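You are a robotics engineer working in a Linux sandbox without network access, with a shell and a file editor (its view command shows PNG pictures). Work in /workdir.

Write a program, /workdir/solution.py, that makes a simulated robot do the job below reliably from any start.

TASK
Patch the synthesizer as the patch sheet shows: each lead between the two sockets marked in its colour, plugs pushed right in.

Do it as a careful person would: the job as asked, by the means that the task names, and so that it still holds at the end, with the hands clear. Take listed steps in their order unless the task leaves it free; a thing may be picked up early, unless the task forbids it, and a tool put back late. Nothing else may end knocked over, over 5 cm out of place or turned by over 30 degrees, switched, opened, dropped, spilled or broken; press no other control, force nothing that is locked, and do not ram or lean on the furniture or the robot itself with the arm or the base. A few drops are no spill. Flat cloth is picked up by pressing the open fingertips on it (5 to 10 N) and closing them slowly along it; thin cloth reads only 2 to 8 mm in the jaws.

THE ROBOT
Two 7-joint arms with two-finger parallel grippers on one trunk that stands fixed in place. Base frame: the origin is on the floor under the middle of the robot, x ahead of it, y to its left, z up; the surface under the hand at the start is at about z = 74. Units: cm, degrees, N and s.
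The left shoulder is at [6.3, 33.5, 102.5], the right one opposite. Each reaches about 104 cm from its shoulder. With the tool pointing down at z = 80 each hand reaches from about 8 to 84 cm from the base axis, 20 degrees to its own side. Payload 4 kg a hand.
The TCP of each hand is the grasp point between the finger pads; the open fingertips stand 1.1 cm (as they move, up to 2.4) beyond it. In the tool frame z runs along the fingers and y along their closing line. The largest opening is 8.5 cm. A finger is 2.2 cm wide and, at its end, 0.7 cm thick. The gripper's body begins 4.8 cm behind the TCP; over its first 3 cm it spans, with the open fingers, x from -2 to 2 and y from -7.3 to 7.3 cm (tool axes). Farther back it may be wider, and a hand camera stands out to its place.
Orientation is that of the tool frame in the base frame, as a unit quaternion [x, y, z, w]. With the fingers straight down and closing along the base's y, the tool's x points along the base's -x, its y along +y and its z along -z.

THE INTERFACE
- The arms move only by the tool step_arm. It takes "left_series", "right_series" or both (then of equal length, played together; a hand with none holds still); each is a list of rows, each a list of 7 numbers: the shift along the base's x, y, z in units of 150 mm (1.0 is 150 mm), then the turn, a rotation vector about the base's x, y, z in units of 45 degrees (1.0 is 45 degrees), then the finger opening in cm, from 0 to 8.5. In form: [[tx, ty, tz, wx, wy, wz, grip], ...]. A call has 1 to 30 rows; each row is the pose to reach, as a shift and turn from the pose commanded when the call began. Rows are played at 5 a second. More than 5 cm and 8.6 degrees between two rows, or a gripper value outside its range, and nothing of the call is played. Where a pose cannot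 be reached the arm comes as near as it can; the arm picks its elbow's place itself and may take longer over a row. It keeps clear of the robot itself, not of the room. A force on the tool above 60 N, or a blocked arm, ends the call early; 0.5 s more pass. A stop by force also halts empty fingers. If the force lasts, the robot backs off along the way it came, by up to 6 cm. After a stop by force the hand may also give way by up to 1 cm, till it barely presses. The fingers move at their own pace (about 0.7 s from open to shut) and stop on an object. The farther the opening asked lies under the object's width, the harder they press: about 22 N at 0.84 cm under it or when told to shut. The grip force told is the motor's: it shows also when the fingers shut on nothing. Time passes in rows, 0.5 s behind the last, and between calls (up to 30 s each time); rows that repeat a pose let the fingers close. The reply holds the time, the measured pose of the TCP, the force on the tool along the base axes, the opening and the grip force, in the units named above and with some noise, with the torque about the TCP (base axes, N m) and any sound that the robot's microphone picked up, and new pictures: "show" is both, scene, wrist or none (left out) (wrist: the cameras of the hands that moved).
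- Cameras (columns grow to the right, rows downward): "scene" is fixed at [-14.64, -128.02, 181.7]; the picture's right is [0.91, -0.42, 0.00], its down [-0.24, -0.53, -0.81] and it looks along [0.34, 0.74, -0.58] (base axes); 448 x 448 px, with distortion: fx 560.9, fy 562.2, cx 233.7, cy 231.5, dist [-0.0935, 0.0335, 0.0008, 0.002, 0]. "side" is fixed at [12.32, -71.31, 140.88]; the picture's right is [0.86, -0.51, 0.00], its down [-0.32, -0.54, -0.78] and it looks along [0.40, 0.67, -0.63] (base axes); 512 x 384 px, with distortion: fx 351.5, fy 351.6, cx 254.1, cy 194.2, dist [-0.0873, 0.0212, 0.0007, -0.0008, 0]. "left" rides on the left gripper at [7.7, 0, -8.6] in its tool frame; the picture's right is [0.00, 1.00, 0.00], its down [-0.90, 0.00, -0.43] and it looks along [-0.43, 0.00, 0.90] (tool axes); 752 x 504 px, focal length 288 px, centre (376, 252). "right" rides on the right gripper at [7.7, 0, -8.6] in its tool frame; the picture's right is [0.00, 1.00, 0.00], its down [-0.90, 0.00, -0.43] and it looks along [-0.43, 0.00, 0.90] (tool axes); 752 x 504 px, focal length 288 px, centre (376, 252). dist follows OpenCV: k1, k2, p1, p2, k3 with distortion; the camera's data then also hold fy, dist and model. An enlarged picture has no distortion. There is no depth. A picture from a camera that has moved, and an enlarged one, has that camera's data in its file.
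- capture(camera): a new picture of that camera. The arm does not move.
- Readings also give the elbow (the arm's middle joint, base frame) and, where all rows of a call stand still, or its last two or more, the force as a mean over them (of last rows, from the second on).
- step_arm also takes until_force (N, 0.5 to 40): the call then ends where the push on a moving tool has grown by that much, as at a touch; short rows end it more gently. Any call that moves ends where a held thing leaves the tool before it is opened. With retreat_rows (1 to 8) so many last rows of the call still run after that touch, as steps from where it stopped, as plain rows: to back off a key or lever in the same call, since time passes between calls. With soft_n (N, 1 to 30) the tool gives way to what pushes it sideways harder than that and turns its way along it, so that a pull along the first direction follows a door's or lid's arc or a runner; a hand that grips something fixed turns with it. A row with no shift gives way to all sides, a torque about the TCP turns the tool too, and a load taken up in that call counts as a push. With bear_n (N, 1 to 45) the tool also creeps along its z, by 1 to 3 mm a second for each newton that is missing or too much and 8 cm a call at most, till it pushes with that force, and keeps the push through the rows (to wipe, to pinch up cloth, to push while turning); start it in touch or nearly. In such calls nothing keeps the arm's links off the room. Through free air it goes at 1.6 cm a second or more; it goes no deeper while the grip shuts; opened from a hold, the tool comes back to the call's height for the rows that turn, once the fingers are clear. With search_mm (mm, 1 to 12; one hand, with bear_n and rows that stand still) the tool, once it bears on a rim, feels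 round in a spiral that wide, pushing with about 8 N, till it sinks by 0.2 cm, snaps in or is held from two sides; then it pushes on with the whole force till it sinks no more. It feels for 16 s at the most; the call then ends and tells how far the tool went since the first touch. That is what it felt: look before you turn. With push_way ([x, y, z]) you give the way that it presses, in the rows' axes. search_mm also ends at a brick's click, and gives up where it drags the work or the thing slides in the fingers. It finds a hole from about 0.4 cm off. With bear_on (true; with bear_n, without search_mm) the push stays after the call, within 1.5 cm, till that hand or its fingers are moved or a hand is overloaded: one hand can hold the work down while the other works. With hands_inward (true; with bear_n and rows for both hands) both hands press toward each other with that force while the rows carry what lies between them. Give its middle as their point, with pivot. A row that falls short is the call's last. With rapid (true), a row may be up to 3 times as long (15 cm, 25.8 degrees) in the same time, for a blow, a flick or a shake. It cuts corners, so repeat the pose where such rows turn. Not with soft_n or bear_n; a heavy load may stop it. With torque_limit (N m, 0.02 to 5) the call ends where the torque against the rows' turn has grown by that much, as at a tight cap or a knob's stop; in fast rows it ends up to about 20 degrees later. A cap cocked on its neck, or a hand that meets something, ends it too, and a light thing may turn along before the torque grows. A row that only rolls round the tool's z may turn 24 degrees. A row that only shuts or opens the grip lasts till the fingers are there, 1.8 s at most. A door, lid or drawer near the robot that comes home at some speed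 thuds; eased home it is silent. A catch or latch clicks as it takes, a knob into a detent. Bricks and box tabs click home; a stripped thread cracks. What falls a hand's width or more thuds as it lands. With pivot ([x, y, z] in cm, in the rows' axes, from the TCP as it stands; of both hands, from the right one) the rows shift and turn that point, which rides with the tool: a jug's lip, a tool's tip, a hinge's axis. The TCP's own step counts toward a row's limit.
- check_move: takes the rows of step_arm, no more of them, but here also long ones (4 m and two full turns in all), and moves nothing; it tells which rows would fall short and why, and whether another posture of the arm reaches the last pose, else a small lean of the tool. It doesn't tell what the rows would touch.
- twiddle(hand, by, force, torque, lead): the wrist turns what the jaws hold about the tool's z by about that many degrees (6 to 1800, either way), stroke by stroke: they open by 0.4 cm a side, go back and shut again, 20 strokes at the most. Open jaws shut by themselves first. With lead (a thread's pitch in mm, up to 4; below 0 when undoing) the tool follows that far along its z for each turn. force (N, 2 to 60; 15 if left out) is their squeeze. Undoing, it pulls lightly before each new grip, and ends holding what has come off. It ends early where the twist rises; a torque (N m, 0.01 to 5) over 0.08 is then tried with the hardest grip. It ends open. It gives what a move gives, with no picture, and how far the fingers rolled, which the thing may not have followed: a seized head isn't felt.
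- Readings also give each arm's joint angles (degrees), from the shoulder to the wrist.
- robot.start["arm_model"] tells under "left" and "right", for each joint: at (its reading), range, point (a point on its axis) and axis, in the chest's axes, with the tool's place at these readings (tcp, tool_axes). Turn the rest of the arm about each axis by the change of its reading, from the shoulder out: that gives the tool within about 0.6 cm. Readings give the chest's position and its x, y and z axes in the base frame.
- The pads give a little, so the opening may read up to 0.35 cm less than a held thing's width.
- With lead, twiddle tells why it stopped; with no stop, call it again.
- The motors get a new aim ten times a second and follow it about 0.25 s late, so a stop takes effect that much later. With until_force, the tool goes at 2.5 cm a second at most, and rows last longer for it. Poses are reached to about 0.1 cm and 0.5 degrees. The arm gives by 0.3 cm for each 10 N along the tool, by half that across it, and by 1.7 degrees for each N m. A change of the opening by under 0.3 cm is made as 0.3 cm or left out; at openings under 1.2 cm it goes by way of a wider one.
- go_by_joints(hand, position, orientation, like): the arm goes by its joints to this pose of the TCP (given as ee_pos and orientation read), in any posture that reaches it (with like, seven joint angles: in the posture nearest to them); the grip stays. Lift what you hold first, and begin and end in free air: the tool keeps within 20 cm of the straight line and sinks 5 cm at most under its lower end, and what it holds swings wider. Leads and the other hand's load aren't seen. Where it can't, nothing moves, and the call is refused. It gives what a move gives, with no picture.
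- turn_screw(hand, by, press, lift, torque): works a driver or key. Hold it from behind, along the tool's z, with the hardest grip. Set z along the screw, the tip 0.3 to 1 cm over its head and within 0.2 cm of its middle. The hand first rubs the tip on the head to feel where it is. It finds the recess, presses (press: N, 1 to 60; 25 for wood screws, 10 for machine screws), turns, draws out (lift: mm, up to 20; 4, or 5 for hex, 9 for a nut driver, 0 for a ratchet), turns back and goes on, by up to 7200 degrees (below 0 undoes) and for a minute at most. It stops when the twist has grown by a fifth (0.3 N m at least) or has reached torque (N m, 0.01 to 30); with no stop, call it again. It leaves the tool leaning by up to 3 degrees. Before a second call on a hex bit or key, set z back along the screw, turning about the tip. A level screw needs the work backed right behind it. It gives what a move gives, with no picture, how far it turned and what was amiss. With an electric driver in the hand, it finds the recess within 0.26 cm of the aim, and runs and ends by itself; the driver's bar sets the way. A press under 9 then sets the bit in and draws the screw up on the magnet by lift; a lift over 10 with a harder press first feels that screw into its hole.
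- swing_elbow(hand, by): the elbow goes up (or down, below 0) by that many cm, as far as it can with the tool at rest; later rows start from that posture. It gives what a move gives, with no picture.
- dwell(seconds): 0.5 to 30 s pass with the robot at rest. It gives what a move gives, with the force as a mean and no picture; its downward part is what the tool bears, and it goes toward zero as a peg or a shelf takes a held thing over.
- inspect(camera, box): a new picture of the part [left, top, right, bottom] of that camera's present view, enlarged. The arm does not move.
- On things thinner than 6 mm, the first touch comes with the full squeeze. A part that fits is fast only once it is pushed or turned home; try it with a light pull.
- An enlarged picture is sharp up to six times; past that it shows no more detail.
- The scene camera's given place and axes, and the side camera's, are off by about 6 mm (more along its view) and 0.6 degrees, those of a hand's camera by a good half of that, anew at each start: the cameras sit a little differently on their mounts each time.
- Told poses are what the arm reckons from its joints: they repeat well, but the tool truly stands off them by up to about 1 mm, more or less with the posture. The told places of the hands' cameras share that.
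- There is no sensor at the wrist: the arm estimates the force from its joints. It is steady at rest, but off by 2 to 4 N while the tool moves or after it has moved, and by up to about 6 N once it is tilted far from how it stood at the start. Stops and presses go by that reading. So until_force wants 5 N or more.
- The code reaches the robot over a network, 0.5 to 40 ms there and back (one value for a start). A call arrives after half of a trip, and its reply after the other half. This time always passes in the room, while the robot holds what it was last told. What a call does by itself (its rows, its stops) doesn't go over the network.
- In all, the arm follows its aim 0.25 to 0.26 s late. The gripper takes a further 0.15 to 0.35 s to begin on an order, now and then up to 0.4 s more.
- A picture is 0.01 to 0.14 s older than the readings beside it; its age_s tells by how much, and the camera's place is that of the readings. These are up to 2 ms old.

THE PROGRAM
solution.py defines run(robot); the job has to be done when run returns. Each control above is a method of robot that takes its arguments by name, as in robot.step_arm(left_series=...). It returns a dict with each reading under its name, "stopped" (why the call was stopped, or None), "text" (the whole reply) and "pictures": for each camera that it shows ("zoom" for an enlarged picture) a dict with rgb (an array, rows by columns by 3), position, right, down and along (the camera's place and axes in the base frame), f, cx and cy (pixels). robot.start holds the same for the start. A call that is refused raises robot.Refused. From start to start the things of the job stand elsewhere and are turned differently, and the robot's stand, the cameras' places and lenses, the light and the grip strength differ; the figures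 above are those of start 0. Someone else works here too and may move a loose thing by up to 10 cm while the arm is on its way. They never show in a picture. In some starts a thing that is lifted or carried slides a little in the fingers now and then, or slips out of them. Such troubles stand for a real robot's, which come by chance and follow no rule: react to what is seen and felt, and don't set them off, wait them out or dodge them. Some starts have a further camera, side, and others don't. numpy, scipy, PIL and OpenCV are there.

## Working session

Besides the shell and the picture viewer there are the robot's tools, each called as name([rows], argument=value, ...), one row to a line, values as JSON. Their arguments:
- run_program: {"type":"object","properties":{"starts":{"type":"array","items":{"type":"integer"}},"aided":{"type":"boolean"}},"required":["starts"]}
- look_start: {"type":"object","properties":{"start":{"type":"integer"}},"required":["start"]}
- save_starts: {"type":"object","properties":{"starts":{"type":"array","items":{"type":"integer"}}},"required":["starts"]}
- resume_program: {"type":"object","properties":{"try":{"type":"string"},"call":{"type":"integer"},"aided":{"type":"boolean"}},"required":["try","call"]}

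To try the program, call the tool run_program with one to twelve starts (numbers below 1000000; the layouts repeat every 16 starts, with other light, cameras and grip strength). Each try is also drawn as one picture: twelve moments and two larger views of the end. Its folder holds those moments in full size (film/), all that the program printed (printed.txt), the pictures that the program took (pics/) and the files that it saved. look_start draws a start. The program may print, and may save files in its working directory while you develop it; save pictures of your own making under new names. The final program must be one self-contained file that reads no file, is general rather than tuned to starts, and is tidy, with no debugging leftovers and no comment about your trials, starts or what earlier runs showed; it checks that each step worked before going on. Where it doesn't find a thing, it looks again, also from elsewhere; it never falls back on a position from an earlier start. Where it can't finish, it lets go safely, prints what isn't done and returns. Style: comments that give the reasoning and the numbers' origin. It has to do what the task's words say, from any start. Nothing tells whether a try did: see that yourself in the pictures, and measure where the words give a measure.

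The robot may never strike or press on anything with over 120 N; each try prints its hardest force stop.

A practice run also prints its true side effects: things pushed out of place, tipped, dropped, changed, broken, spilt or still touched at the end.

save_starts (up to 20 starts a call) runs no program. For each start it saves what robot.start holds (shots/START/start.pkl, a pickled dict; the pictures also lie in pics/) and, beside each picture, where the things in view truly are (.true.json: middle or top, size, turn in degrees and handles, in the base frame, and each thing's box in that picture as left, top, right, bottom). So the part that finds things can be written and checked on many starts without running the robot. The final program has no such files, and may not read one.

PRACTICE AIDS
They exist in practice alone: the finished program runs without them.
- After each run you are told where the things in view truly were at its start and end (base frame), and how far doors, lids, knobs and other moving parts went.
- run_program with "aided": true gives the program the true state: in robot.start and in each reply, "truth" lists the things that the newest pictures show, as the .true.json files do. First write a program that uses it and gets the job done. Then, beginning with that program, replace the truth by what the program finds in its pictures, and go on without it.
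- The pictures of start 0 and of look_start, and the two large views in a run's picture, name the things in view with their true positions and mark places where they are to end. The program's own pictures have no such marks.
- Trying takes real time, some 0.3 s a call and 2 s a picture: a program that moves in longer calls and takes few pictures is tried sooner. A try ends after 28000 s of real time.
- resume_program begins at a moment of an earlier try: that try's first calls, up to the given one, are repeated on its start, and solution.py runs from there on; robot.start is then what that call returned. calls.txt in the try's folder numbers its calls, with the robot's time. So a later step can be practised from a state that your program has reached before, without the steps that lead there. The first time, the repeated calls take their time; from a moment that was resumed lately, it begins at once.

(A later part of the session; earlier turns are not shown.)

```bash
cd /workdir/dev; cat p6_task.py | head -520
```

```text
# ---------------------------------------------------------------------------
# The job
# ---------------------------------------------------------------------------
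# Where the pads take a plug (cm from its tip). On the pin the 2.2 cm wide finger
# stays clear of the barrel. On the barrel the fingertips end 0.5 cm behind its
# face, so that they stay off the panel when the plug is right in.
GRIP_ON_PIN, GRIP_ON_BARREL = 1.35, 5.3
PAD = 1.2               # a point well within the pads, along the tool from the TCP
SLANT = 20.0            # the barrel crosses the left tool's axis, so the cable passes the palm
GIVING = (90.0, 45.0)   # the right hand's yaw and lean that turn the tail up toward the left hand
HANGING = 34.5          # from the held plug's tail down to the free plug's tip
STEP_TRIES, LEAD_TRIES, ROUNDS = 3, 12, 3


class Job:
    """What is known of the table, and the steps that patch a lead."""

    def __init__(self, robot):
        self.rig = Rig(robot)
        self.left, self.right = Hand(self.rig, "left"), Hand(self.rig, "right")
        self.table = TABLE_Z
        self.panel = self.sheet = None
        self.patch = {}         # colour: its two sockets, in the order of plugging
        self.plugs = {}         # socket: the colour of the plug that is in it
        self.raised = []        # the sockets whose plugs did not look right in
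        self.left_at = {}       # colour: where its lead last lay on the table
        self.retry = 0          # how often the present step has failed

    def choice(self, *options):
        """The first option at first, and another each time that the step has failed."""
        return options[self.retry % len(options)]

    # ----- Looking round -----------------------------------------------------
    def survey(self):
        left, right = self.left, self.right
        for hand in (right, left):
            hand.travel(np.append(hand.position[:2], self.table + 38), hand.yaw)
        right.travel(np.array([44, -35, self.table + 38]), right.yaw)
        self.locate_panel()
        self.read_patch()
        self.touch_panel()
        self.panel = self.calibrate(left, [(45, -10, 32), (90, 25, 28), (180, 0, 24),
                                           (215, 10, 28)], doubt=[3, 3, 0.05, 3])
        self.park_left()
        self.calibrate(right, [(100, 30, 32), (140, 20, 25), (110, 35, 23)], doubt=[0.1] * 4)

    def locate_panel(self):
        """It may stand anywhere in view, facing the robot more or less."""
        z = self.table + PANEL_HEIGHT
        for x, y in np.roll([(42, 22), (48, 8), (45, 36), (42, -5)], -self.retry, 0):
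            self.left.travel(np.array([x, y, self.table + 39]), 0)
            view = self.left.look()
            self.panel = find_panel(view, z, Panel([x - 2, y + 8, z], 0), 32, np.arange(-60, 61, 4), {})
            if self.panel and len(find_rings(view, self.panel)) >= 8:
                return
        raise Trouble("the synthesizer was not found")

    def sight_sheet(self):
        """Find where the sheet stands; returns the picture and what is marked on it."""
        for back, right, lean in ((9, 16, 35), (5, 10, 35), (6, 23, 30), (0, 15, 42), (14, 19, 25)):
            place = self.panel.point(right, back, 29)
            self.left.travel(place, max(self.panel.yaw, bearing(place - self.left.shoulder) + 10), lean)
            view = self.left.look()
            reading = read_sheet(view, self.table, 45)
            if reading:
                self.sheet, marks = reading
                LOG('  sheet', self.sheet.corner, bearing(self.sheet.back))
                return view, marks
        raise Trouble("the patch sheet could not be read")

    def read_patch(self):
        """Each lead gets its left plug first, so that its cable trails behind the
        left hand, and the leads follow from left to right."""
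        pairs = {colour: sorted(pair) for colour, pair in self.sight_sheet()[1].items()}
        self.patch = dict(sorted(pairs.items(), key=lambda item: (item[1][1][0], item[1][0])))

    def touch_panel(self):
        """Feel the panel's height with shut fingers, midway between four sockets."""
        left = self.left
        left.grip = 0
        left.travel(self.panel.point(3.5 * COLUMN_PITCH, ROW_PITCH / 2, 14), 150)
        left.shift(-9 * UP, touch=6)
        touched = not left.shift(-4 * UP, pace=0.15, touch=5)
        height = left.position[2] - FINGERTIP
        left.shift(6 * UP)
        left.grip = 8.5
        left.shift(8 * UP)
        LOG('  touch', height)
        if not touched or abs(height - self.panel.origin[2]) > 1.5:
            raise Trouble("the panel was not felt where it was seen")
        self.panel.origin[2] = height
        self.table = height - PANEL_HEIGHT

    def calibrate(self, hand, attitudes, doubt):
        """Find how a hand's camera is seated; returns the panel as it sees it."""
        sightings = []
        for yaw, lean, distance in attitudes:
            view = hand.aim(self.panel.point(15, ROW_PITCH / 2), yaw, lean, distance)
            # Near the known place only: a cropped view might match a column off.
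            _, panel = match_panel(view, self.panel.origin[2], self.panel.middle(), 2.5,
                                   self.panel.yaw + np.arange(-4, 4.1))
            rings = find_rings(view, panel, 0.9)
            if len(rings) >= 6:
                sightings.append((view.picture, rings))
        if len(sightings) < len(attitudes) - 1:
            raise Trouble(f"the {hand.name} camera saw too few sockets")
        mount, panel, misfit = calibrate(sightings, self.panel, doubt)
        LOG('  mount', hand.name, mount.round(5).tolist(), panel.origin, panel.yaw, misfit)
        if misfit > 1.0 or np.linalg.norm(mount[:3]) > 2.0:
            raise Trouble("the pictures of the panel disagree")
        hand.mount = mount
        return panel

    def follow_panel(self):
        """The synthesizer is light: a cable or a person may have moved it, by
        10 cm at most. Returns how far its sockets have gone."""
        for hand in (self.left, self.right):
            panel = find_panel(hand.look(), self.panel.origin[2], self.panel, 12,
                               np.arange(-32, 33, 4), self.plugs)
            if panel is not None:
                break
        else:
            raise Trouble("the synthesizer's sockets were not seen")
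        gone = max(np.linalg.norm(panel.socket(s) - self.panel.socket(s)) for s in SOCKETS)
        LOG('  panel', gone)
        if gone > 0.25:     # less is within one picture's error
            self.panel = panel
        return gone

    def station(self):
        """Where leads change hands: over the table beside the synthesizer, so
        that a lead that slips falls where it can be picked up again."""
        edge = min(self.panel.point(CASE[1], back)[1] for back in CASE[2:])
        return np.array([np.clip(self.panel.middle()[0] - 2, 40, 44), edge - 14, self.table + 38])

    def park_left(self):
        self.left.travel(self.panel.point(2, 3, 36), 110)

    def park_right(self):
        self.right.travel(self.station() + (0, -16, -4), GIVING[0])

    # ----- Picking a lead up -------------------------------------------------
    def scan(self, colour, area, yaw):
        """The loose plugs of a colour round a point, each with the level that it
        lies on; the most accessible comes first."""
        self.right.grip = 8.5
        view = self.right.aim(np.append(area[:2], self.table), yaw, -5, 42)
        found = [(score - self.awkwardness(view, plug, level), plug, level)
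                 for level in (self.table, self.panel.origin[2])
                 for score, plug in find_plugs(view, colour, level, area, 35)
                 if self.is_loose(view, plug, level)]
        LOG('  found', [(round(float(s), 2), p.tip, round(bearing(p.axis))) for s, p, _ in found])
        return [entry[1:] for entry in sorted(found, key=lambda entry: -entry[0])]

    def seek(self, colour):
        """Look where the lead was left, then all over the table."""
        looks = [(self.station()[:2] + (x, y), yaw) for x, y, yaw in np.roll(
            [(0, -12, 180), (-4, -30, 150), (2, 4, 130), (14, -14, 200), (0, 22, 130)],
            -(self.retry // 2), 0)]
        if colour in self.left_at:
            looks.insert(0, (self.left_at[colour], 150))
        for area, yaw in looks:
            if found := self.scan(colour, area, yaw):
                return self.choice(*found)
        raise Trouble("no loose plug was found")

    def is_loose(self, view, plug, level):
        """Neither print on the sheet, nor in a socket, nor beside a knob."""
        pin = plug.at(GRIP_ON_PIN)
        if self.sheet.hides(view, plug.middle()) or self.astride(plug, level) is None:
            return False
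        if level == self.table:
            return self.panel.outside(pin) > 2
        return self.panel.outside(pin) < 0 and self.panel.local(pin)[1] < KNOB_ROW - 4

    def awkwardness(self, view, plug, level):
        """A penalty for cables under the fingers, a close case and a leaning grip."""
        footprint = lattice(plug.at(GRIP_ON_PIN), np.cross(UP, plug.axis), plug.axis,
                            np.linspace(-1.9, 1.9, 20), np.linspace(-1.3, 1.0, 12))
        clutter = sum(view.sample(mask, footprint).mean() for mask in colour_masks(view).values())
        return (4 * clutter + 0.1 * np.clip(8 - self.panel.outside(plug.tip), 0, 8)
                + 0.02 * abs(self.astride(plug, level)[4]))

    def astride(self, plug, level, at=GRIP_ON_PIN):
        """The right hand's pose astride a lying plug, camera on the tip's side.
        It leans only as far as the elbow needs; None if that does not help."""
        yaw = self.right.wound(bearing(-plug.axis), plug.tip)
        for lean in (0, -4, 4, -8, 8, -12, 12, -16, 16, -20, 20):
            # The fingertips reach 0.55 cm past the plug's axis, 0.15 short of the table.
            place = plug.at(at) - (FINGERTIP - 0.55) * attitude(yaw, lean)[:, 2]
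            place[2] = max(place[2], level + 0.1 + finger_drop(lean))
            pose = self.right.pose(place, yaw, lean)
            if self.right.reaches(pose):
                return pose
        return None

    def grasp(self, colour, plug, level, at):
        """Look closely at a lying plug and take it by its pin or its barrel."""
        right = self.right
        width = 2 * (PIN_RADIUS if at < PIN_END else BARREL_RADIUS)
        grip = self.astride(plug, level)
        right.grip = width + 1.6
        right.move([*grip[:2], self.table + 30], grip[3], 0)
        views = []
        for side in (-5, 5):
            right.move(grip[:3] + 18 * UP + side * heading(grip[3] + 90), lean=grip[4])
            views.append(right.look_closely(plug.middle(), 6))
        plug, score = fit_plug(views, colour, plug, lying(level, 0.4, 0.15), gates=WIDE_GATES)
        LOG('  plug', plug.tip, plug.axis, score); TRUTH(colour, plug)
        grip = self.astride(plug, level, at)
        if score < 0.4 or grip is None:
            raise Trouble("the plug was not seen again from close by")
        grip[3] = wrap(grip[3], right.yaw - 180)
        right.go(grip + (0, 0, 6, 0, 0))
        right.go(grip + (0, 0, 2, 0, 0), touch=7)
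        right.go(grip, pace=0.4, touch=6)
        if right.position[2] > grip[2] + 0.3:
            raise Trouble("the fingers came down on something")
        if abs(right.set_grip(0) - width) > 0.15:
            right.let_go()
            raise Trouble("the fingers did not shut on the plug")
        return plug

    def pick(self, colour):
        self.park_left()
        plug, level = self.seek(colour)
        # A lead lies folded in two, so it reaches 15 cm beyond its plugs' tails.
        if self.sheet.distance(plug.at(PLUG_END + 8)) < 10:
            self.park_right()
            view, _ = self.sight_sheet()
            self.park_left()
            if self.sheet.traps(view, colour):
                self.pull_free(colour, plug)
                return
        plug = self.grasp(colour, plug, level, GRIP_ON_PIN)
        self.right.hold(plug, GRIP_ON_PIN)
        self.left_at[colour] = plug.at(PLUG_END)[:2]

    def pull_free(self, colour, near):
        """A cable under the sheet is wedged between the board and its base, far
        tighter than the light stand holds to the table. So the left hand stops
        the stand while the right draws the cable out along the foot."""
        right, sheet = self.right, self.sheet
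        found = self.scan(colour, near.middle() + (-6, -4, 0), 150)
        if not found:
            raise Trouble("the trapped lead was not seen again")
        plug, level = max(found, key=lambda entry: entry[0].tip @ sheet.right)
        plug = self.grasp(colour, plug, level, GRIP_ON_BARREL)
        # Round the left hand, then on until the cable must be out. The last leg
        # points a little backward, so that the pull passes close to the stop.
        path = [sheet.from_corner(*place, 4.3) for place in ((12, -10), (20, 1.5), (35, 3.5))]
        try:
            right.shift(1.8 * UP)
            reach = (plug.tip - sheet.corner) @ sheet.back / (plug.axis @ sheet.back)
            if (plug.at(reach) - sheet.corner) @ sheet.right > -1:
                # This strand passes beside the stand, so there is slack to make room.
                right.move(path[0], touch=8)
            else:
                right.move(lean=25)
            self.stop_stand()
            for point in path:
                self.haul(point)
        finally:
            # The cable stretches by 0.35 cm for each newton and would fling the plug.
            back = unit((sheet.corner - right.position) * (1, 1, 0))
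            right.shift(0.35 * right.force * back, pace=1)
            right.move([*right.position[:2], self.table + 0.4 + finger_drop(right.lean)], touch=6)
            right.let_go()
            self.left_at[colour] = (right.position[:2] + sheet.corner[:2]) / 2
            right.shift(26 * UP)
        self.left.shift(0.8 * sheet.right)
        self.withdraw()
        self.park_right()
        self.sight_sheet()

    def stop_stand(self):
        """Set the shut left fingers beside the board's edge, 2 cm above the cable."""
        left = self.left
        place = self.sheet.from_corner(2.2, 2.2, 4.5)
        yaw = bearing(place - left.shoulder) + 15
        lean = next((lean for lean in range(15, 45, 5) if left.reaches(left.pose(place, yaw, lean))), 45)
        along = attitude(yaw, lean)[:, 2]
        left.grip = 0
        left.travel(place + 20 * UP - 10 * along, yaw, lean)
        if not (left.move(place - 7 * along, touch=10) and left.move(place, pace=0.6, touch=10)):
            raise Trouble("the fingers did not get beside the sheet")

    def haul(self, goal):
        """Pull the right hand to a point with 20 N at most. Under that steady pull a
        wedged cable creeps by some 0.2 cm a second."""
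        right = self.right
        yaw = min(right.yaw, bearing(goal - right.shoulder) + 372)     # short of the wrist's stop
        for _ in range(25):
            if right.force > 15:
                self.rig.call("dwell", seconds=5)
            elif right.go(right.within_reach(right.pose(goal, yaw, 8)), pace=0.5,
                          touch=20 - right.force) and right.force < 15:
                return
            LOG('  haul', right.position, right.force)
        raise Trouble("the cable does not come out from under the sheet")

    def lift(self, hand):
        """Straight up until the free plug hangs clear of all that stands below.
        A lead that snags stops the move."""
        clearance = 14 if self.panel.outside(hand.position) < 5 else 6
        height = self.table + HANGING + clearance
        if hand.position[2] < height - 2:
            top = np.array([np.clip(hand.position[0], 30, 48), hand.position[1], height])
            if not hand.move(top, lean=-10 if hand is self.left else 0, touch=9):
                raise Trouble("the lead is caught on something")

    # ----- From hand to hand -------------------------------------------------
    def barrel_grip(self, plug):
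        """The left hand's pose on the barrel of the plug in the right hand."""
        yaw = self.left.wound(self.right.yaw, plug.tip)
        tilt = np.degrees(np.arctan2(-plug.axis @ heading(yaw), -plug.axis[2]))
        # The two tools must stay 67 degrees apart, or the left camera meets the right hand.
        slant = min(SLANT, tilt + self.right.lean - 67)
        if slant < -4 or tilt > 100:
            raise Trouble("the plug has turned too far in the fingers")
        lean = slant - tilt
        return self.left.pose(plug.at(GRIP_ON_BARREL) - PAD * attitude(yaw, lean)[:, 2], yaw, lean)

    def sight_given(self, colour):
        """The plug in the right hand as the left camera sees it. Two views from
        either side fix its distance and slope, which one view leaves open."""
        left, right = self.left, self.right
        guess = right.plug
        pads = guess.at(GRIP_ON_PIN)
        lean = np.clip(SLANT - angle_between(guess.axis, -UP) + self.choice(0, -20, -10), -60, -22)
        axes = attitude(right.yaw, lean)
        left.grip = 4.0
        views = []
        for side in (-5, 5):
            left.travel(guess.at(GRIP_ON_BARREL) + axes @ (0, side, -10), right.yaw, lean)
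            views.append(left.look_closely(guess.middle(), 5))

        def pinched(plug):
            """The pin may have slid between the pads, but it still lies flat on them."""
            return np.append((plug.at(GRIP_ON_PIN) - pads) / 0.7, plug.axis @ right.axes[:, 1] / 0.05)

        best = (None, 0.0)
        for sag in (0, 20, -20, 45, 70):
            if best[1] < 0.75:
                start = guess.turned(pads, turn(right.axes[:, 1], sag))
                best = max(best, fit_plug(views, colour, start, pinched, gates=WIDE_GATES),
                           key=lambda fit: fit[1])
        if best[1] < 0.45:
            raise Trouble("the plug was not seen in the right hand")
        plug = best[0]; LOG('  handing', plug.tip - guess.tip, angle_between(plug.axis, guess.axis), best[1]); TRUTH(colour, plug)
        return best[0]

    def take_over(self, colour):
        left, right = self.left, self.right
        plug = self.sight_given(colour)
        right.hold(plug, GRIP_ON_PIN)
        grip = self.barrel_grip(plug)
        back = np.append(-attitude(*grip[3:])[:, 2], (0, 0))
        left.go(grip + 8 * back)
        left.go(grip + 3 * back)
        if not left.go(grip, pace=0.6, touch=8) or abs(left.set_grip(0) - 2 * BARREL_RADIUS) > 0.2:
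            left.set_grip(4.0)
            left.go(grip + 9 * back)
            raise Trouble("the left fingers missed the barrel")
        left.hold(plug, GRIP_ON_BARREL)
        right.let_go()
        right.shift(-7 * right.axes[:, 2])

    def hand_over_first(self, colour):
        self.lift(self.right)
        self.right.travel(self.station(), *GIVING)
        self.take_over(colour)

    def hand_over_second(self, colour):
        self.right.go(self.waiting_pose(self.patch[colour][0]))
        self.take_over(colour)
        self.park_right()

    def sight_hanging(self, colour, yaw):
        """Turn the left hand to a yaw and find the plug that hangs below it."""
        left, right = self.left, self.right
        # The cable leaves the fingers in a bow of 4.5 cm. Kinks shorten it.
        left.travel(self.station() + (-1, 5.5, 7) - 4.5 * heading(yaw), yaw, -25)
        middle = (left.plug.at(PLUG_END) + 4.5 * heading(yaw)
                  + (BARREL_MIDDLE - HANGING + self.choice(1, 7, 4)) * UP)
        before = middle - 13 * heading(GIVING[0])
        if right.lean < 60:     # the wrist stays high until the hand is nearly there
            right.move(before + 10 * UP, lean=60)
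        views = []
        for side in (-4, 4):
            right.move(before + (side, 0, 0), lean=90)
            views.append(right.look_closely(middle, 11))
        plug, score = find_hanging(views, colour, middle, 11)
        if score < 0.5 or plug.tip[2] < self.table + 9.5:
            raise Trouble("the free plug was not seen hanging")
        LOG('  hanging', plug.middle() - middle, round(angle_between(plug.axis, -UP)), round(bearing(plug.axis)), score); TRUTH(colour, plug)
        return plug

    def catch(self, colour):
        """Take the pin of the plug that hangs below the left hand, with the
        right hand lying level; its camera is then 10 cm lower."""
        left, right = self.left, self.right
        right.grip = 8.5
        right.travel(self.station() + (-3, -14, -6), *GIVING)
        self.lift(left)
        ahead, yaw = heading(GIVING[0]), 160
        for _ in range(3):
            plug = self.sight_hanging(colour, yaw)
            # The hand must be square to the pin, yet its wrist cannot sink below
            # its fingers. The pads set a plug straight that leans sideways.
            lean = 90 + np.degrees(np.arctan2(plug.axis @ ahead, -plug.axis[2]))
            sideways = abs(plug.axis @ right.axes[:, 1])
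            if lean < 102 and sideways < 0.45:
                break
            # The plug turns with the left hand, which reaches here from 50 to 215.
            turned = np.clip(wrap(yaw + bearing(-ahead) - bearing(plug.axis), -48), 50, 215)
            if abs(turned - yaw) < 15:
                break
            yaw = turned
        if not 15 < lean < 112 or sideways > 0.8:
            raise Trouble("the free plug hangs askew")
        lean = np.clip(lean, 30, 90)
        right.grip = 4.0 + 2 * sideways
        along = attitude(GIVING[0], lean)[:, 2]
        place = plug.at(GRIP_ON_PIN) - PAD * along
        right.move(place - 5 * along, lean=lean)
        right.move(place, pace=1)
        if abs(right.set_grip(0) - 2 * PIN_RADIUS) > 0.15:
            right.let_go()
            right.shift(-8 * along)
            raise Trouble("the fingers missed the hanging pin")
        right.hold(plug, GRIP_ON_PIN)
        # Both hands come to one height, which gives the cable slack.
        self.carry(self.station() * (1, 1, 0) + (0, 6, self.panel.origin[2]))

    # ----- Plugging in -------------------------------------------------------
    def carry(self, below):
        """Both hands, each with a plug, to 27 cm above a point at the panel's level."""
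        self.rig.move({self.left: self.left.pose(below + 27 * UP, 180, -5),
                       self.right: self.right.pose(self.beside(below) + 23 * UP, *GIVING)})

    @staticmethod
    def beside(point):
        """15 cm leave room between the hands and slack in the cable. Nearer
        to the trunk than 29 cm the right elbow could not fold enough."""
        return np.array([max(point[0] - 4, 29), point[1] - 15, point[2]])

    def waiting_pose(self, socket):
        return self.right.pose(self.beside(self.panel.socket(socket)) + 16 * UP, *GIVING)

    def upright(self, tip, yaw):
        """The left hand's pose that stands its plug upright with the tip at a point."""
        held = self.left.held
        lean = np.degrees(np.arctan2(held.axis[0], held.axis[2]))
        return self.left.pose(tip - attitude(yaw, lean) @ held.tip, yaw, lean)

    def way_in(self, colour, socket):
        """The left hand's yaw at a socket. The cable leaves the hand along this
        bearing and must head for its other end, or it winds round a finger.
        For the second plug it is turned toward the back, so that the loop
        falls away from the sockets that are still to come."""
        first, second = self.patch[colour]
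        if socket == first:
            return self.choice(190, 170, 210)
        toward = bearing(self.panel.socket(first) - self.panel.socket(second))
        return wrap(toward, 0) - self.choice(40, 10, 60)

    def check_grip(self, colour):
        """Allow for a plug that has slid along in the left fingers."""
        left = self.left
        front = barrel_front(left.look_closely(left.plug.at(PIN_END), 4), colour, left.plug)
        LOG('  front', front); TRUTH(colour, left.plug)
        if front is not None:
            left.held.tip -= (front - PIN_END) * left.held.axis

    def plug_first(self, colour):
        socket = self.patch[colour][0]
        self.carry(self.panel.socket(socket))
        self.follow_panel()
        self.check_grip(colour)
        above = self.upright(self.panel.socket(socket) + 3 * UP, self.way_in(colour, socket))
        if not self.rig.move({self.left: above, self.right: self.waiting_pose(socket)}, touch=10):
            raise Trouble("the way down to the socket is blocked")
        self.insert(colour, socket)

    def plug_second(self, colour):
        left = self.left
        first, socket = self.patch[colour]
        yaw = self.way_in(colour, socket)
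        # As high as the cable allows, less 5 cm for its bends.
        span = np.linalg.norm(self.panel.socket(socket) - self.panel.socket(first))
        height = np.clip(np.sqrt(max(0, (CABLE_LENGTH - 5) ** 2 - span ** 2)) + 5, 13, 22)
        if not left.move(self.panel.socket(socket) + height * UP, yaw, 0, touch=9):
            raise Trouble("the cable does not reach")
        self.follow_panel()
        self.check_grip(colour)
        if not left.go(self.upright(self.panel.socket(socket) + 3 * UP, yaw), touch=10):
            raise Trouble("the way down to the socket is blocked")
        self.insert(colour, socket)

    def sight_socket(self, socket):
        """The hole from close by. If a cable hides its ring, the other sockets serve."""
        hole = self.panel.socket(socket)
        view = self.left.look_closely(hole + 2 * UP, 5)
        pixel = find_ring(view, hole)
        TRUTH(None, self.left.plug)
        if pixel is not None:
            LOG('  ring', view.on_level(pixel, hole[2]) - hole)
            return view.on_level(pixel, hole[2])
        LOG('  ring None')
        if self.follow_panel() > 1:
            raise Trouble("the synthesizer has been moved")
        return self.panel.socket(socket)

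    def feel_tip(self, spot):
        """Touch the bare panel with the pin. The camera tells the tip's direction
        well but not its distance; the touch tells that to 0.1 cm."""
        left = self.left
```

```bash
cd /workdir/dev; sed -n 520,800p p6_task.py; cat p5_hand.py
```

```text
        left = self.left
        left.go(self.upright(spot + 1.2 * UP, left.yaw), pace=1, touch=8)
        touched = not left.shift(-2.6 * UP, pace=0.2, touch=5)
        ray = left.plug.tip - left.position - left.axes @ CAMERA_PLACE
        error = ray * (spot[2] - left.plug.tip[2]) / ray[2]
        LOG('  touch', error, left.held.tip)
        left.shift(0.8 * UP)
        if not touched or abs(error[2]) > 1.1:
            raise Trouble("the pin did not touch the panel where it should")
        left.held.tip += error @ left.axes

    def insert(self, colour, socket):
        """From 3 cm above the socket until the plug has snapped in."""
        left = self.left
        hole = self.sight_socket(socket)
        self.feel_tip(hole - 1.7 * heading(left.yaw + self.choice(0, 120, 240)))

        def depth():
            return hole[2] - left.plug.tip[2]

        left.go(self.upright(hole + 0.6 * UP, left.yaw), pace=1)
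        # The pin slides in freely by 0.9 cm. Only then is it safe to push hard.
        left.shift(-2.6 * UP, pace=0.2, touch=6)
        LOG('  depth', depth())
        if depth() < 0.6:
            left.rest(3, bear_n=8, search_mm=6, push_way=[0, 0, -1])
            LOG('  searched', depth(), left.plug.tip - hole)
        if depth() < 0.6:
            raise Trouble("the pin did not find the socket")
        if not self.push_home(hole):
            raise Trouble("the plug did not snap in")
        self.plugs[socket] = colour
        left.let_go()
        self.withdraw()

    def push(self, hole):
        """Down until the fingertips are all but on the panel. That is 0.7 cm past
        home, which the arm's give (0.3 cm for 10 N) turns into a firm push that
        cannot grow hard. Returns whether the plug was heard to snap in."""
        left = self.left
        left.move([*left.position[:2], hole[2] + finger_drop(left.lean) + 0.1], pace=0.25, touch=40)
        LOG('  pushed', hole[2] - left.plug.tip[2])
        return self.rig.heard("snap")

    def push_home(self, hole):
        """Without a snap the plug is askew or has slid in the fingers. Let go,
        it is stood upright by its socket, ready for a new grip."""
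        left = self.left
        for _ in range(3):
            if self.push(hole):
                return True
            left.set_grip(2.5)
            left.go(self.upright(hole - 1.5 * UP, left.yaw), pace=1)
            if left.set_grip(0) < BARREL_RADIUS:
                break
        return False

    def withdraw(self):
        """Take the left hand up and out of the loops. A tall loop can catch on
        the palm or a knuckle. Then the hand comes down until it just clears the
        knobs, and steps aside so that the slack loop springs off."""
        left = self.left
        level = self.panel.origin[2]
        low = left.pose()
        low[2] += max(0, level + KNOB_HEIGHT + 0.4 - left.lowest)
        # With a plug in the hand the cable may allow no more than 13 cm.
        height = level + (24 if left.held is None else 13)
        for step, way, twist in ((0, 0, 0), (5, 0, 0), (5, 180, 0), (5, 90, 40), (5, -90, -40),
                                 (8, 45, -40), (8, -45, 40), (8, 135, 40), (8, -135, -40)):
            if step:
                LOG('  unhook', step, way, twist)
                left.move([*left.position[:2], low[2]], touch=10)
                left.go(low, touch=10)
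                left.go(low + np.append(step * heading(low[3] + way), (twist, 0)), pace=0.5, touch=8)
            if (left.shift(-5 * left.axes[:, 2], touch=8)
                    and left.move([*left.position[:2], height], touch=8)):
                return
        raise Stuck("the left hand is caught in a loop")

    # ----- When a step fails -------------------------------------------------
    def grip_standing(self, colour, socket):
        """Take a plug that stands in its socket with the left hand."""
        left = self.left
        yaw = self.way_in(colour, socket)
        self.park_right()
        left.grip = 3.0
        left.travel(self.panel.socket(socket) + 24 * UP, yaw)
        self.follow_panel()
        plug = seated(self.panel.socket(socket))
        along = attitude(yaw, SLANT)[:, 2]
        place = plug.at(GRIP_ON_BARREL) - PAD * along
        left.move(place - 7 * along, yaw, SLANT, touch=10)
        if not left.move(place, pace=0.6, touch=9) or abs(left.set_grip(0) - 2 * BARREL_RADIUS) > 0.2:
            left.let_go()
            raise Trouble("the plug in the socket could not be gripped")
        left.hold(plug, GRIP_ON_BARREL)

    def unplug(self, colour):
        """The other plug has fallen, perhaps among the others. Pulling this one
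        out again lets the lead hang free, as after the first hand-over."""
        socket = self.filled(colour)[0]
        self.grip_standing(colour, socket)
        out = False
        try:
            out = self.left.shift(4.5 * UP, pace=0.3, touch=35)
        finally:
            if out or self.rig.heard("pop"):
                del self.plugs[socket]
            else:
                self.left.let_go()
        if socket in self.plugs:
            raise Trouble("the plug does not come out")

    def press_again(self, colour, socket):
        """Push on a plug that has been drawn part of the way out."""
        self.grip_standing(colour, socket)
        self.push(self.panel.socket(socket))
        self.left.let_go()
        self.withdraw()

    def lay_down(self, colour, hand):
        """Put a hanging lead on the table beside the case, drawing it out on the way
        down so that its plugs lie apart. The right hand reaches its old place."""
        self.lift(hand)
        spot = np.array([max(self.panel.point(CASE[1], CASE[2])[0] + 5, 34), self.station()[1], self.table])
        if hand is self.right:
            spot[1] = min(spot[1], self.left_at[colour][1])
        hand.travel(spot + (10, 0, HANGING + 3), 150)
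        hand.shift(-8 * UP, touch=8)
        hand.move(spot + (3 + hand.position[2] - hand.lowest) * UP, touch=8)
        hand.shift(-2.5 * UP, pace=0.5, touch=6)
        hand.let_go()
        self.left_at[colour] = spot[:2]
        hand.shift(28 * UP, touch=10)

    def back_off(self):
        """After a failed step: note what has slipped, and lift low hands clear."""
        left, right = self.left, self.right
        for hand in (left, right):
            hand.rest(4)
            hand.mind_elbow()
            if hand.held is not None and hand.opening < 0.4:
                hand.let_go()
        level = self.panel.origin[2]
        if left.held is not None and left.lowest < level:   # its pin may stick in a socket
            left.shift((level + 1 - left.lowest) * UP, pace=0.5, touch=25)
        if left.position[2] < level + 12:
            self.withdraw()
        if right.held is None and right.position[2] < self.table + 28:
            right.shift(-8 * right.axes[:, 2])
            right.travel(np.append(right.position[:2], self.table + 30), right.yaw, min(right.lean, 45))

    def start_afresh(self, colour):
        """A step keeps failing with this grip, so give the grip up."""
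        holding = [hand for hand in (self.left, self.right) if hand.held is not None]
        if len(holding) == 2:
            # The right hand goes so high that the freed plug swings clear of the table.
            self.rig.move({self.right: self.right.pose(self.station(), *GIVING),
                           self.left: self.left.pose(self.station() + (0, 15, -10), 180, -5)})
            self.left.let_go()
            self.left.shift(-8 * self.left.axes[:, 2])
            self.park_left()
        elif holding and self.filled(colour):
            holding[0].let_go()     # it hangs on its cable
            self.back_off()
        elif holding:
            (self.park_right if holding[0] is self.left else self.park_left)()
            self.lay_down(colour, holding[0])

    # ----- The whole ---------------------------------------------------------
    def filled(self, colour):
        return [socket for socket in self.patch[colour] if socket in self.plugs]

    def unfinished(self):
        return [colour for colour in self.patch if len(self.filled(colour)) < 2]

    def next_step(self, colour):
        """What follows from which hands hold a plug and how many plugs are in."""
        plugs_in = len(self.filled(colour))
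        if plugs_in == 2:
            return None
        if self.left.held is not None:
            if plugs_in:
                return self.plug_second
            return self.catch if self.right.held is None else self.plug_first
        if self.right.held is not None:
            return self.hand_over_second if plugs_in else self.hand_over_first
        return self.unplug if plugs_in else self.pick

    def attempt(self, step, *arguments):
        """Whether a step worked; if not, say why."""
        try:
            LOG('STEP', *arguments, step.__name__)
            step(*arguments)
        except Trouble as trouble:
            LOG('TROUBLE', *arguments, trouble)
            return False
        return True

    def patch_lead(self, colour):
        failures = collections.Counter()
        while (step := self.next_step(colour)) and failures.total() < LEAD_TRIES:
            self.retry = failures[step]
            if not self.attempt(step, colour):
                failures[step] += 1
                self.attempt(self.back_off)
                if self.next_step(colour) == step and failures[step] % STEP_TRIES == 0:
                    self.attempt(self.start_afresh, colour)
        self.empty_hands(colour)

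    def empty_hands(self, colour):
        """Put down a lead that could not be patched; let go only if that fails too."""
        for _ in range(4):
            if self.left.held is not None or self.right.held is not None:
                self.attempt(self.start_afresh, colour)
        for hand in (self.left, self.right):
            if hand.held is not None:
                self.attempt(hand.let_go)

    def inspect(self):
        """Look at every plug again, since a later cable may have tugged at it.
        Cables hide some from any one side, so the hand goes round until it has
        seen each barrel meet the panel. Sockets found empty are struck off."""
        self.park_right()
        self.left.grip = 8.5
        self.park_left()
        self.follow_panel()
        doubtful, bare = set(self.plugs), set()
        for yaw in (150, 60, 200, 105, 30, 175):
            if not doubtful:
                break
            spot = np.mean([self.panel.socket(socket) for socket in doubtful], 0)
            self.left.aim(spot, yaw, 25, 36)
            view = self.left.look_closely(spot, 14)
            for socket in sorted(doubtful):
                colour, hole = self.plugs[socket], self.panel.socket(socket)
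                front = barrel_front(view, colour, seated(hole))
                # A plug that is right in reads within 0.1 cm of the panel.
                if front is not None and abs(front - PIN_END) < 0.25:
                    doubtful.remove(socket)
                elif find_ring(view, hole) is not None and not stands_in(view, colour, hole):
                    bare.add(socket)
            LOG('  gaps', yaw, doubtful, bare)
        for socket in doubtful & bare:
            del self.plugs[socket]
        self.raised = sorted(doubtful - bare)

    def patch_all(self):
        """Patch, inspect and mend, until nothing is amiss or the rounds are used up."""
        for _ in range(ROUNDS):
            for socket in self.raised:
                if not self.attempt(self.press_again, self.plugs[socket], socket):
                    self.attempt(self.left.let_go)
                    self.attempt(self.back_off)
            for colour in self.unfinished():
                self.patch_lead(colour)
            if self.attempt(self.inspect) and not self.raised and not self.unfinished():
                return


def run(robot):
    job = Job(robot)
    for job.retry in range(4):
        if job.attempt(job.survey):
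            break
    else:
        print("Not done: the synthesizer and its patch sheet could not be made out.")
        return
    try:
        job.patch_all()
        job.attempt(job.back_off)
    except Stuck as reason:
        print(f"Not done: {reason}.")
        for hand in (job.left, job.right):
            job.attempt(hand.let_go)
    for colour in job.unfinished():
        print(f"Not done: the {colour} lead is not patched.")
    for socket in job.raised:
        print(f"Not done: a {job.plugs[socket]} plug does not look right in.")
    if not job.unfinished() and not job.raised:
        print(f"Done: {len(job.patch)} leads are patched as the sheet shows.")

# ---------------------------------------------------------------------------
# The hands
# ---------------------------------------------------------------------------
class Rig:
    """The robot with its newest readings."""

    def __init__(self, robot):
        self.robot = robot
        self.readings = robot.start
        self.sounds = ""        # what the microphone picked up in the last move

    def call(self, control, **arguments):
        try:
            reply = getattr(self.robot, control)(**arguments)
        except self.robot.Refused as refusal:
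            raise Trouble(f"{control} was refused: {refusal}") from refusal
        if "left_ee_pos" in reply:
            self.readings = reply
            self.sounds += " ".join(line for line in reply["text"].splitlines() if "heard" in line)
        return reply

    def heard(self, sound):
        return sound in self.sounds

    def play(self, rows, **options):
        series = {f"{hand.name}_series": np.array(own, float).tolist()
                  for hand, own in rows.items()}
        reply = self.call("step_arm", **series, **options)
        for hand in rows:
            hand.last_yaw = hand.yaw
        return reply

    def move(self, goals, pace=3.0, touch=None):
        """Take one hand or both straight to their poses, at `pace` cm a row at
        most. With `touch` (N) a contact may end the move; then False is returned.
        A hand that falls short gets one more try."""
        self.sounds = ""
        for _ in range(2):
            outcome = self.glide(goals, pace, touch)
            if outcome != "short":
                return outcome == "there"
        raise Trouble("a hand fell short of its pose")

    def glide(self, goals, pace, touch):
        """One try of a move, which ends "there", "touched" or "short"."""
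        ways = {hand: (hand.pose(), goal - hand.pose()) for hand, goal in goals.items()}
        # Rows may be 8.6 degrees apart. The ends are eased to keep a hanging
        # plug from swinging, which makes the middle 1.5 times as fast.
        count = 1 + int(1.5 * max(max(np.linalg.norm(way[:3]) / pace, np.linalg.norm(way[3:]) / 7.5)
                                  for _, way in ways.values()))
        share = np.arange(1, count + 1) / count
        options = {"until_force": touch} if touch else {}
        # 22 rows turn by less than half a turn, so the rotation vectors do not flip.
        for part in np.array_split(share ** 2 * (3 - 2 * share), -(-count // 22)):
            reply = self.play({hand: hand.rows_to(start + np.outer(part, way))
                               for hand, (start, way) in ways.items()}, **options)
            if reply["stopped"]:
                if touch and "force" in reply["stopped"]:
                    return "touched"
                raise Trouble(f"a move was stopped: {reply['stopped']}")
            for hand, (start, way) in ways.items():
                if np.linalg.norm(way[:3]) > 7 or np.linalg.norm(way[3:]) > 20:
                    hand.mind_elbow()
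            for hand, (start, way) in ways.items():
                gap = hand.pose() - start - part[-1] * way
                # Under a push the arm gives by some 0.4 cm for each 10 N.
                if np.linalg.norm(gap[:3]) > 1.0 + (touch or 0) / 20 or abs(gap[3:]).max() > 4:
                    LOG('  short', hand.name, (start + way).round(1), gap.round(1))
                    return "short"
        return "there"


def finger_drop(lean):
    """How far the shut fingertips' lower corner lies below the TCP."""
    return FINGERTIP * np.cos(np.radians(lean)) + 1.1 * np.sin(np.radians(abs(lean)))


class Hand:
    """One hand with its camera. The closing line always stays level, so a pose
    is a position, a yaw and a lean. The yaw is counted on through full turns,
    because the wrist has a stop."""

    def __init__(self, rig, name):
        self.rig, self.name = rig, name
        self.mount = np.zeros(6)
        self.held = None        # the plug in its fingers, in the tool frame
        self.grip = min(8.5, self.reading("gripper_width"))
        self.shoulder = np.array([6.3, 33.5 if name == "left" else -33.5, 102.5])
        last_joint = self.reading("joint angles")[6]
        self.last_yaw = (bearing(self.position - self.shoulder) + 180
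                         + (-last_joint if name == "left" else last_joint))

    def reading(self, what):
        return self.rig.readings[f"{self.name}_{what}"]

    @property
    def position(self):
        return np.array(self.reading("ee_pos"), float)

    @property
    def axes(self):
        return Rotation.from_quat(self.reading("orientation")).as_matrix()

    @property
    def yaw(self):
        return wrap(bearing(self.axes[:, 1]) - 90, self.last_yaw - 180)

    @property
    def lean(self):
        return float(np.degrees(np.arctan2(self.axes[:, 2] @ heading(self.yaw), -self.axes[2, 2])))

    @property
    def opening(self):
        return self.reading("gripper_width")

    @property
    def force(self):
        return float(np.linalg.norm(self.reading("ft_force")))

    @property
    def plug(self):
        return self.held.out_of(self.position, self.axes)

    @property
    def lowest(self):
        """The height of the fingertips, or of the held plug's tip if that is lower."""
        fingers = self.position[2] - finger_drop(self.lean)
        return fingers if self.held is None else min(fingers, self.plug.tip[2])

    def hold(self, plug, gripped_at):
        """The pads have centred the plug and laid it flat between them."""
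        seen = plug.into(self.position, self.axes)
        axis = unit(seen.axis * (1, 0, 1))
        self.held = Plug(seen.at(gripped_at) * (1, 0, 1) + gripped_at * axis, axis)

    def within_reach(self, pose):
        """The pose, drawn toward or away from the shoulder as far as the elbow needs."""
        arm = pose[:3] - HAND_LENGTH * attitude(*pose[3:])[:, 2] - self.shoulder
        length = np.linalg.norm(arm)
        return pose + np.append(arm * (np.clip(length, *WRIST_REACH) / length - 1), (0, 0))

    def reaches(self, pose):
        return np.allclose(self.within_reach(pose), pose)

    def wound(self, yaw, position):
        """`yaw` counted so that the wrist can take it at `position`. Its stop
        lies where the camera stands between the hand and the shoulder."""
        return wrap(yaw, bearing(np.asarray(position) - self.shoulder))

    def pose(self, position=None, yaw=None, lean=None):
        """Five numbers; what is left out stays as it is."""
        return np.array([*(self.position if position is None else position),
                         self.yaw if yaw is None else yaw, self.lean if lean is None else lean])

    def rows_to(self, poses):
        here, axes = self.position, self.axes
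        turns = [Rotation.from_matrix(attitude(*pose[3:]) @ axes.T) for pose in poses]
        return [[*(pose[:3] - here) / 15, *rotation.as_rotvec(degrees=True) / 45, self.grip]
                for pose, rotation in zip(poses, turns)]

    def move(self, position=None, yaw=None, lean=None, **options):
        return self.rig.move({self: self.pose(position, yaw, lean)}, **options)

    def go(self, pose, **options):
        return self.rig.move({self: pose}, **options)

    def travel(self, position, yaw, lean=0.0):
        """A move in free air, as near to the place as the arm reaches. Long turns
        are made upright, because a hand that leans away from the shoulder runs
        into the stop of joint 6."""
        yaw = self.wound(yaw, position)
        poses = [self.pose(position, yaw, lean)]
        if abs(yaw - self.yaw) > 100:
            poses = [self.pose(lean=0), self.pose(position, yaw, 0)] + poses
        for pose in poses:
            pose = self.within_reach(pose)
            if abs(pose - self.pose()).max() > 0.5:
                self.go(pose)

    def shift(self, by, **options):
        return self.move(self.position + by, **options)

    def set_grip(self, opening):
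        """Five resting rows cover the gripper's delay and its travel."""
        self.grip = opening
        self.rest(5)
        return self.opening

    def let_go(self):
        """Opening to 2.5 cm frees a barrel without touching its neighbours."""
        self.held = None
        self.set_grip(2.5)

    def rest(self, count, **options):
        return self.rig.play({self: [[0, 0, 0, 0, 0, 0, self.grip]] * count}, **options)

    def mind_elbow(self):
        """Over many moves the elbow drifts sideways, until a joint meets its stop.
        Right above the line from shoulder to wrist it is far from all stops.
        While the wrist is nearly straight a swing would flip it, so it waits."""
        wrist = self.position - HAND_LENGTH * self.axes[:, 2]
        sideways = unit(np.cross(UP, wrist - self.shoulder))
        drift = abs((self.reading("elbow") - self.shoulder) @ sideways)
        if drift > 6 and abs(self.reading("joint angles")[5]) > 30:
            self.rig.call("swing_elbow", hand=self.name, by=20)

    def aim(self, point, yaw, lean, distance):
        """Look at a point from a distance. It comes to lie 12 degrees off the
        tool's axis, in the part of the picture that the fingers leave free."""
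        slope = np.radians(lean + 12)
        camera = point + distance * (np.cos(slope) * UP - np.sin(slope) * heading(yaw))
        self.travel(camera - attitude(yaw, lean) @ CAMERA_PLACE, yaw, lean)
        return self.look()

    def look(self):
        return View(self.rig.call("capture", camera=self.name)["pictures"][self.name], self.mount)

    def look_closely(self, point, radius):
        """An enlarged picture of `radius` cm round a point."""
        camera = self.position + self.axes @ CAMERA_PLACE
        # The camera's axes and lens in the tool frame, from the task.
        right, down, along = ((point - camera) @ self.axes) @ np.array(
            [[0, -0.9, -0.43], [1, 0, 0], [0, -0.43, 0.9]])
        along = max(along, 1.0)
        half = np.clip(288 * radius / along, 42, 250)
        u = np.clip(376 + 288 * right / along, 1.3 * half, 752 - 1.3 * half)
        v = np.clip(252 + 288 * down / along, half, 504 - half)
        box = [int(u - 1.3 * half), int(v - half), int(u + 1.3 * half), int(v + half)]
        return View(self.rig.call("inspect", camera=self.name, box=box)["pictures"]["zoom"],
                    self.mount)
```

run_program(starts=[7,9,11])

```text
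start 7: the program ran to its end; ended at 286 s after 116 calls; force stops 0; side effects: green lead b is still touched; picture: runs/034_start7/film.png
truly, at the start (base frame, cm): red patch lead middle [48.8, -18.4, 74.3]; red plug middle [37.7, -20.5, 74.7], turned -90.0 degrees; red plug middle [37.7, -16.5, 74.7], turned 91.0 degrees; yellow patch lead middle [43.7, 0.0, 74.3]; yellow plug middle [32.6, -2.0, 74.7], turned -90.0 degrees; yellow plug middle [32.6, 2.0, 74.7], turned 90.0 degrees; green patch lead middle [53.9, 12.3, 74.4]; green plug middle [43.2, 8.1, 74.7], turned -79.0 degrees; green plug middle [42.5, 12.0, 74.7], turned 101.0 degrees; blue patch lead middle [49.2, -25.7, 74.3]; blue plug middle [38.1, -27.5, 74.7], turned -91.0 degrees; blue plug middle [38.1, -23.6, 74.7], turned 89.0 degrees; purple patch lead middle [45.2, -7.4, 74.3]; purple plug middle [34.1, -9.5, 74.7], turned -90.0 degrees; purple plug middle [34.1, -5.5, 74.7], turned 91.0 degrees; synthesizer envelope knob middle [46.2, 26.4, 80.0], turned to 135.0 degrees (shut 0.0, open 270.0)
truly, at the end (base frame, cm): red patch lead middle [48.8, -18.2, 74.3]; red plug middle [37.7, -20.4, 74.7], turned -90.0 degrees; red plug middle [37.7, -16.5, 74.7], turned 91.0 degrees; yellow patch lead middle [44.7, -1.4, 74.3]; yellow plug middle [33.2, -2.0, 74.7], turned -97.0 degrees; yellow plug middle [34.2, 2.0, 74.7], turned 83.0 degrees; green patch lead middle [54.3, -8.2, 98.4]; green plug middle [53.5, -8.3, 79.6], turned 115.0 degrees; green plug middle [49.4, -3.1, 112.2], turned 35.0 degrees; blue patch lead middle [49.2, -25.5, 74.3]; blue plug middle [38.1, -27.5, 74.7], turned -91.0 degrees; blue plug middle [38.1, -23.5, 74.7], turned 90.0 degrees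; purple patch lead middle [45.1, -8.4, 74.3]; purple plug middle [34.1, -9.4, 74.7], turned 90.0 degrees; purple plug middle [34.0, -5.4, 74.7], turned 84.0 degrees; synthesizer clock knob middle [50.2, 47.2, 80.0], turned to 135.0 degrees (shut 0.0, open 270.0)
truly, parts that move: synthesizer envelope knob turns from 0 (shut) to 270 (open) degrees: 135 at the start, 135 to 135 on the way, 135 at the end; synthesizer amp knob turns from 0 (shut) to 270 (open) degrees: 135 at the start, 135 to 135 on the way, 135 at the end; synthesizer filter knob turns from 0 (shut) to 270 (open) degrees: 135 at the start, 135 to 135 on the way, 135 at the end; synthesizer tone knob turns from 0 (shut) to 270 (open) degrees: 135 at the start, 135 to 135 on the way, 135 at the end; synthesizer clock knob turns from 0 (shut) to 270 (open) degrees: 135 at the start, 135 to 135 on the way, 135 at the end

start 9: the program ran to its end; ended at 254 s after 103 calls; force stops 0; side effects: green lead b is still touched; picture: runs/034_start9/film.png
truly, at the start (base frame, cm): red patch lead middle [50.5, -33.8, 74.3]; red plug middle [39.4, -35.7, 74.7], turned -91.0 degrees; red plug middle [39.4, -31.7, 74.7], turned 90.0 degrees; yellow patch lead middle [48.7, -14.9, 74.3]; yellow plug middle [37.6, -17.0, 74.7], turned -90.0 degrees; yellow plug middle [37.6, -13.0, 74.7], turned 90.0 degrees; green patch lead middle [60.7, -4.7, 74.3]; green plug middle [49.9, -7.9, 74.7], turned -83.0 degrees; green plug middle [49.4, -4.0, 74.7], turned 98.0 degrees; blue patch lead middle [53.7, -41.4, 74.3]; blue plug middle [42.6, -43.4, 74.7], turned -90.0 degrees; blue plug middle [42.6, -39.4, 74.7], turned 90.0 degrees; purple patch lead middle [48.7, -21.8, 74.3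]; purple plug middle [37.6, -23.8, 74.7], turned -90.0 degrees; purple plug middle [37.6, -19.8, 74.7], turned 90.0 degrees; synthesizer amp knob middle [52.4, 8.9, 80.0], turned to 135.0 degrees (shut 0.0, open 270.0)
truly, at the end (base frame, cm): red patch lead middle [50.5, -33.8, 74.3]; red plug middle [39.4, -35.7, 74.7], turned -91.0 degrees; red plug middle [39.4, -31.7, 74.7], turned 90.0 degrees; yellow patch lead middle [48.7, -14.9, 74.3]; yellow plug middle [37.6, -17.0, 74.7], turned -90.0 degrees; yellow plug middle [37.6, -13.0, 74.7], turned 90.0 degrees; green patch lead middle [55.8, -17.9, 98.9]; green plug middle [55.2, -18.8, 79.8], turned 137.0 degrees; green plug middle [49.7, -13.8, 112.6], turned 23.0 degrees; blue patch lead middle [53.7, -41.4, 74.3]; blue plug middle [42.6, -43.4, 74.7], turned -90.0 degrees; blue plug middle [42.6, -39.4, 74.7], turned 90.0 degrees; purple patch lead middle [48.7, -21.8, 74.3]; purple plug middle [37.6, -23.8, 74.7], turned -90.0 degrees; purple plug middle [37.6, -19.8, 74.7], turned 90.0 degrees; synthesizer clock knob middle [44.4, 34.2, 80.0], turned to 135.0 degrees (shut 0.0, open 270.0)
truly, parts that move: synthesizer amp knob turns from 0 (shut) to 270 (open) degrees: 135 at the start, 135 to 135 on the way, 135 at the end; synthesizer tone knob turns from 0 (shut) to 270 (open) degrees: 135 at the start, 135 to 135 on the way, 135 at the end; synthesizer filter knob turns from 0 (shut) to 270 (open) degrees: 135 at the start, 135 to 135 on the way, 135 at the end; synthesizer envelope knob turns from 0 (shut) to 270 (open) degrees: 135 at the start, 135 to 135 on the way, 135 at the end; synthesizer clock knob turns from 0 (shut) to 270 (open) degrees: 135 at the start, 135 to 135 on the way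, 135 at the end

start 11: the program ran to its end; ended at 278 s after 117 calls; force stops 0; side effects: green lead a is still touched; picture: runs/034_start11/film.png
truly, at the start (base frame, cm): red patch lead middle [60.8, -34.8, 74.3]; red plug middle [49.5, -35.7, 74.7], turned -97.0 degrees; red plug middle [50.0, -31.8, 74.7], turned 83.0 degrees; yellow patch lead middle [58.7, -15.0, 74.3]; yellow plug middle [47.6, -17.0, 74.7], turned -90.0 degrees; yellow plug middle [47.6, -13.0, 74.7], turned 90.0 degrees; green patch lead middle [71.1, -10.5, 74.5]; green plug middle [60.0, -10.4, 74.7], turned -96.0 degrees; green plug middle [60.4, -6.5, 74.7], turned 84.0 degrees; blue patch lead middle [63.7, -41.6, 74.4]; blue plug middle [52.6, -43.4, 74.7], turned -90.0 degrees; blue plug middle [52.6, -39.4, 74.7], turned 90.0 degrees; purple patch lead middle [60.5, -22.9, 74.3]; purple plug middle [49.3, -24.2, 74.7], turned -94.0 degrees; purple plug middle [49.5, -20.2, 74.7], turned 87.0 degrees; synthesizer amp knob middle [58.2, 3.7, 80.0], turned to 135.0 degrees (shut 0.0, open 270.0)
truly, at the end (base frame, cm): red patch lead middle [60.8, -34.7, 74.3]; red plug middle [49.5, -35.7, 74.7], turned -97.0 degrees; red plug middle [50.0, -31.8, 74.7], turned 83.0 degrees; yellow patch lead middle [58.8, -14.5, 74.3]; yellow plug middle [47.6, -17.0, 74.7], turned -90.0 degrees; yellow plug middle [47.7, -13.0, 74.7], turned 95.0 degrees; green patch lead middle [56.7, -43.9, 99.0]; green plug middle [50.2, -45.6, 112.6], turned 97.0 degrees; green plug middle [58.3, -44.5, 80.8], turned 136.0 degrees; blue patch lead middle [63.6, -41.9, 74.4]; blue plug middle [52.4, -43.5, 74.7], turned -93.0 degrees; blue plug middle [52.6,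 -39.4, 74.7], turned 90.0 degrees; purple patch lead middle [60.5, -22.9, 74.3]; purple plug middle [49.3, -24.2, 74.7], turned -94.0 degrees; purple plug middle [49.5, -20.2, 74.7], turned 87.0 degrees; synthesizer clock knob middle [58.6, 30.2, 80.0], turned to 135.0 degrees (shut 0.0, open 270.0)
truly, parts that move: synthesizer amp knob turns from 0 (shut) to 270 (open) degrees: 135 at the start, 135 to 135 on the way, 135 at the end; synthesizer tone knob turns from 0 (shut) to 270 (open) degrees: 135 at the start, 135 to 135 on the way, 135 at the end; synthesizer filter knob turns from 0 (shut) to 270 (open) degrees: 135 at the start, 135 to 135 on the way, 135 at the end; synthesizer envelope knob turns from 0 (shut) to 270 (open) degrees: 135 at the start, 135 to 135 on the way, 135 at the end; synthesizer clock knob turns from 0 (shut) to 270 (open) degrees: 135 at the start, 135 to 135 on the way, 135 at the end
```

```bash
cd /workdir/runs; for s in 7 9 11; do echo == $s; grep -E "sheet [^p]|haul \[|TROUBLE|STEP|short|heard" 034_start$s/log.txt | grep -v PIC | cut -c1-170; done
```

```text
== 7
  sheet [57.05  3.4  74.  ] -10.126380125107616
STEP green pick
  sheet [57.53  2.76 74.  ] -10.078175315317793
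  sheet [57.14  2.37 74.  ] 3.251671799197325
STEP green pick
STEP <<run_path>.Hand object at 0x7f25d8de4690> lift
== 9
  sheet [61.33 -1.35 74.  ] -1.761814161807763
STEP green pick
  sheet [61.26 -0.86 73.98] -1.7696308224290078
  sheet [61.24 -0.82 73.98] -1.7636770218633728
STEP green pick
STEP <<run_path>.Hand object at 0x7f09449e8690> lift
== 11
  sheet [ 69.82 -10.03  74.  ] -6.178573955543839
STEP green pick
  sheet [ 69.14 -10.75  74.03] -6.154792953886826
#84 t=201 step_ l withdraw>glide p=[ 69.18 -13.22 101.85] y=-21 l=21 F=[1.8, -1.1, -0.5] w=0.0 g=21.4 q=38 67 -8 2 14 92 163 left hand out of reach, approached as far as 
  sheet [ 85.95 -26.57  74.03] 20.843075216277697
STEP green pick
STEP <<run_path>.Hand object at 0x7f0d64de4690> lift
```

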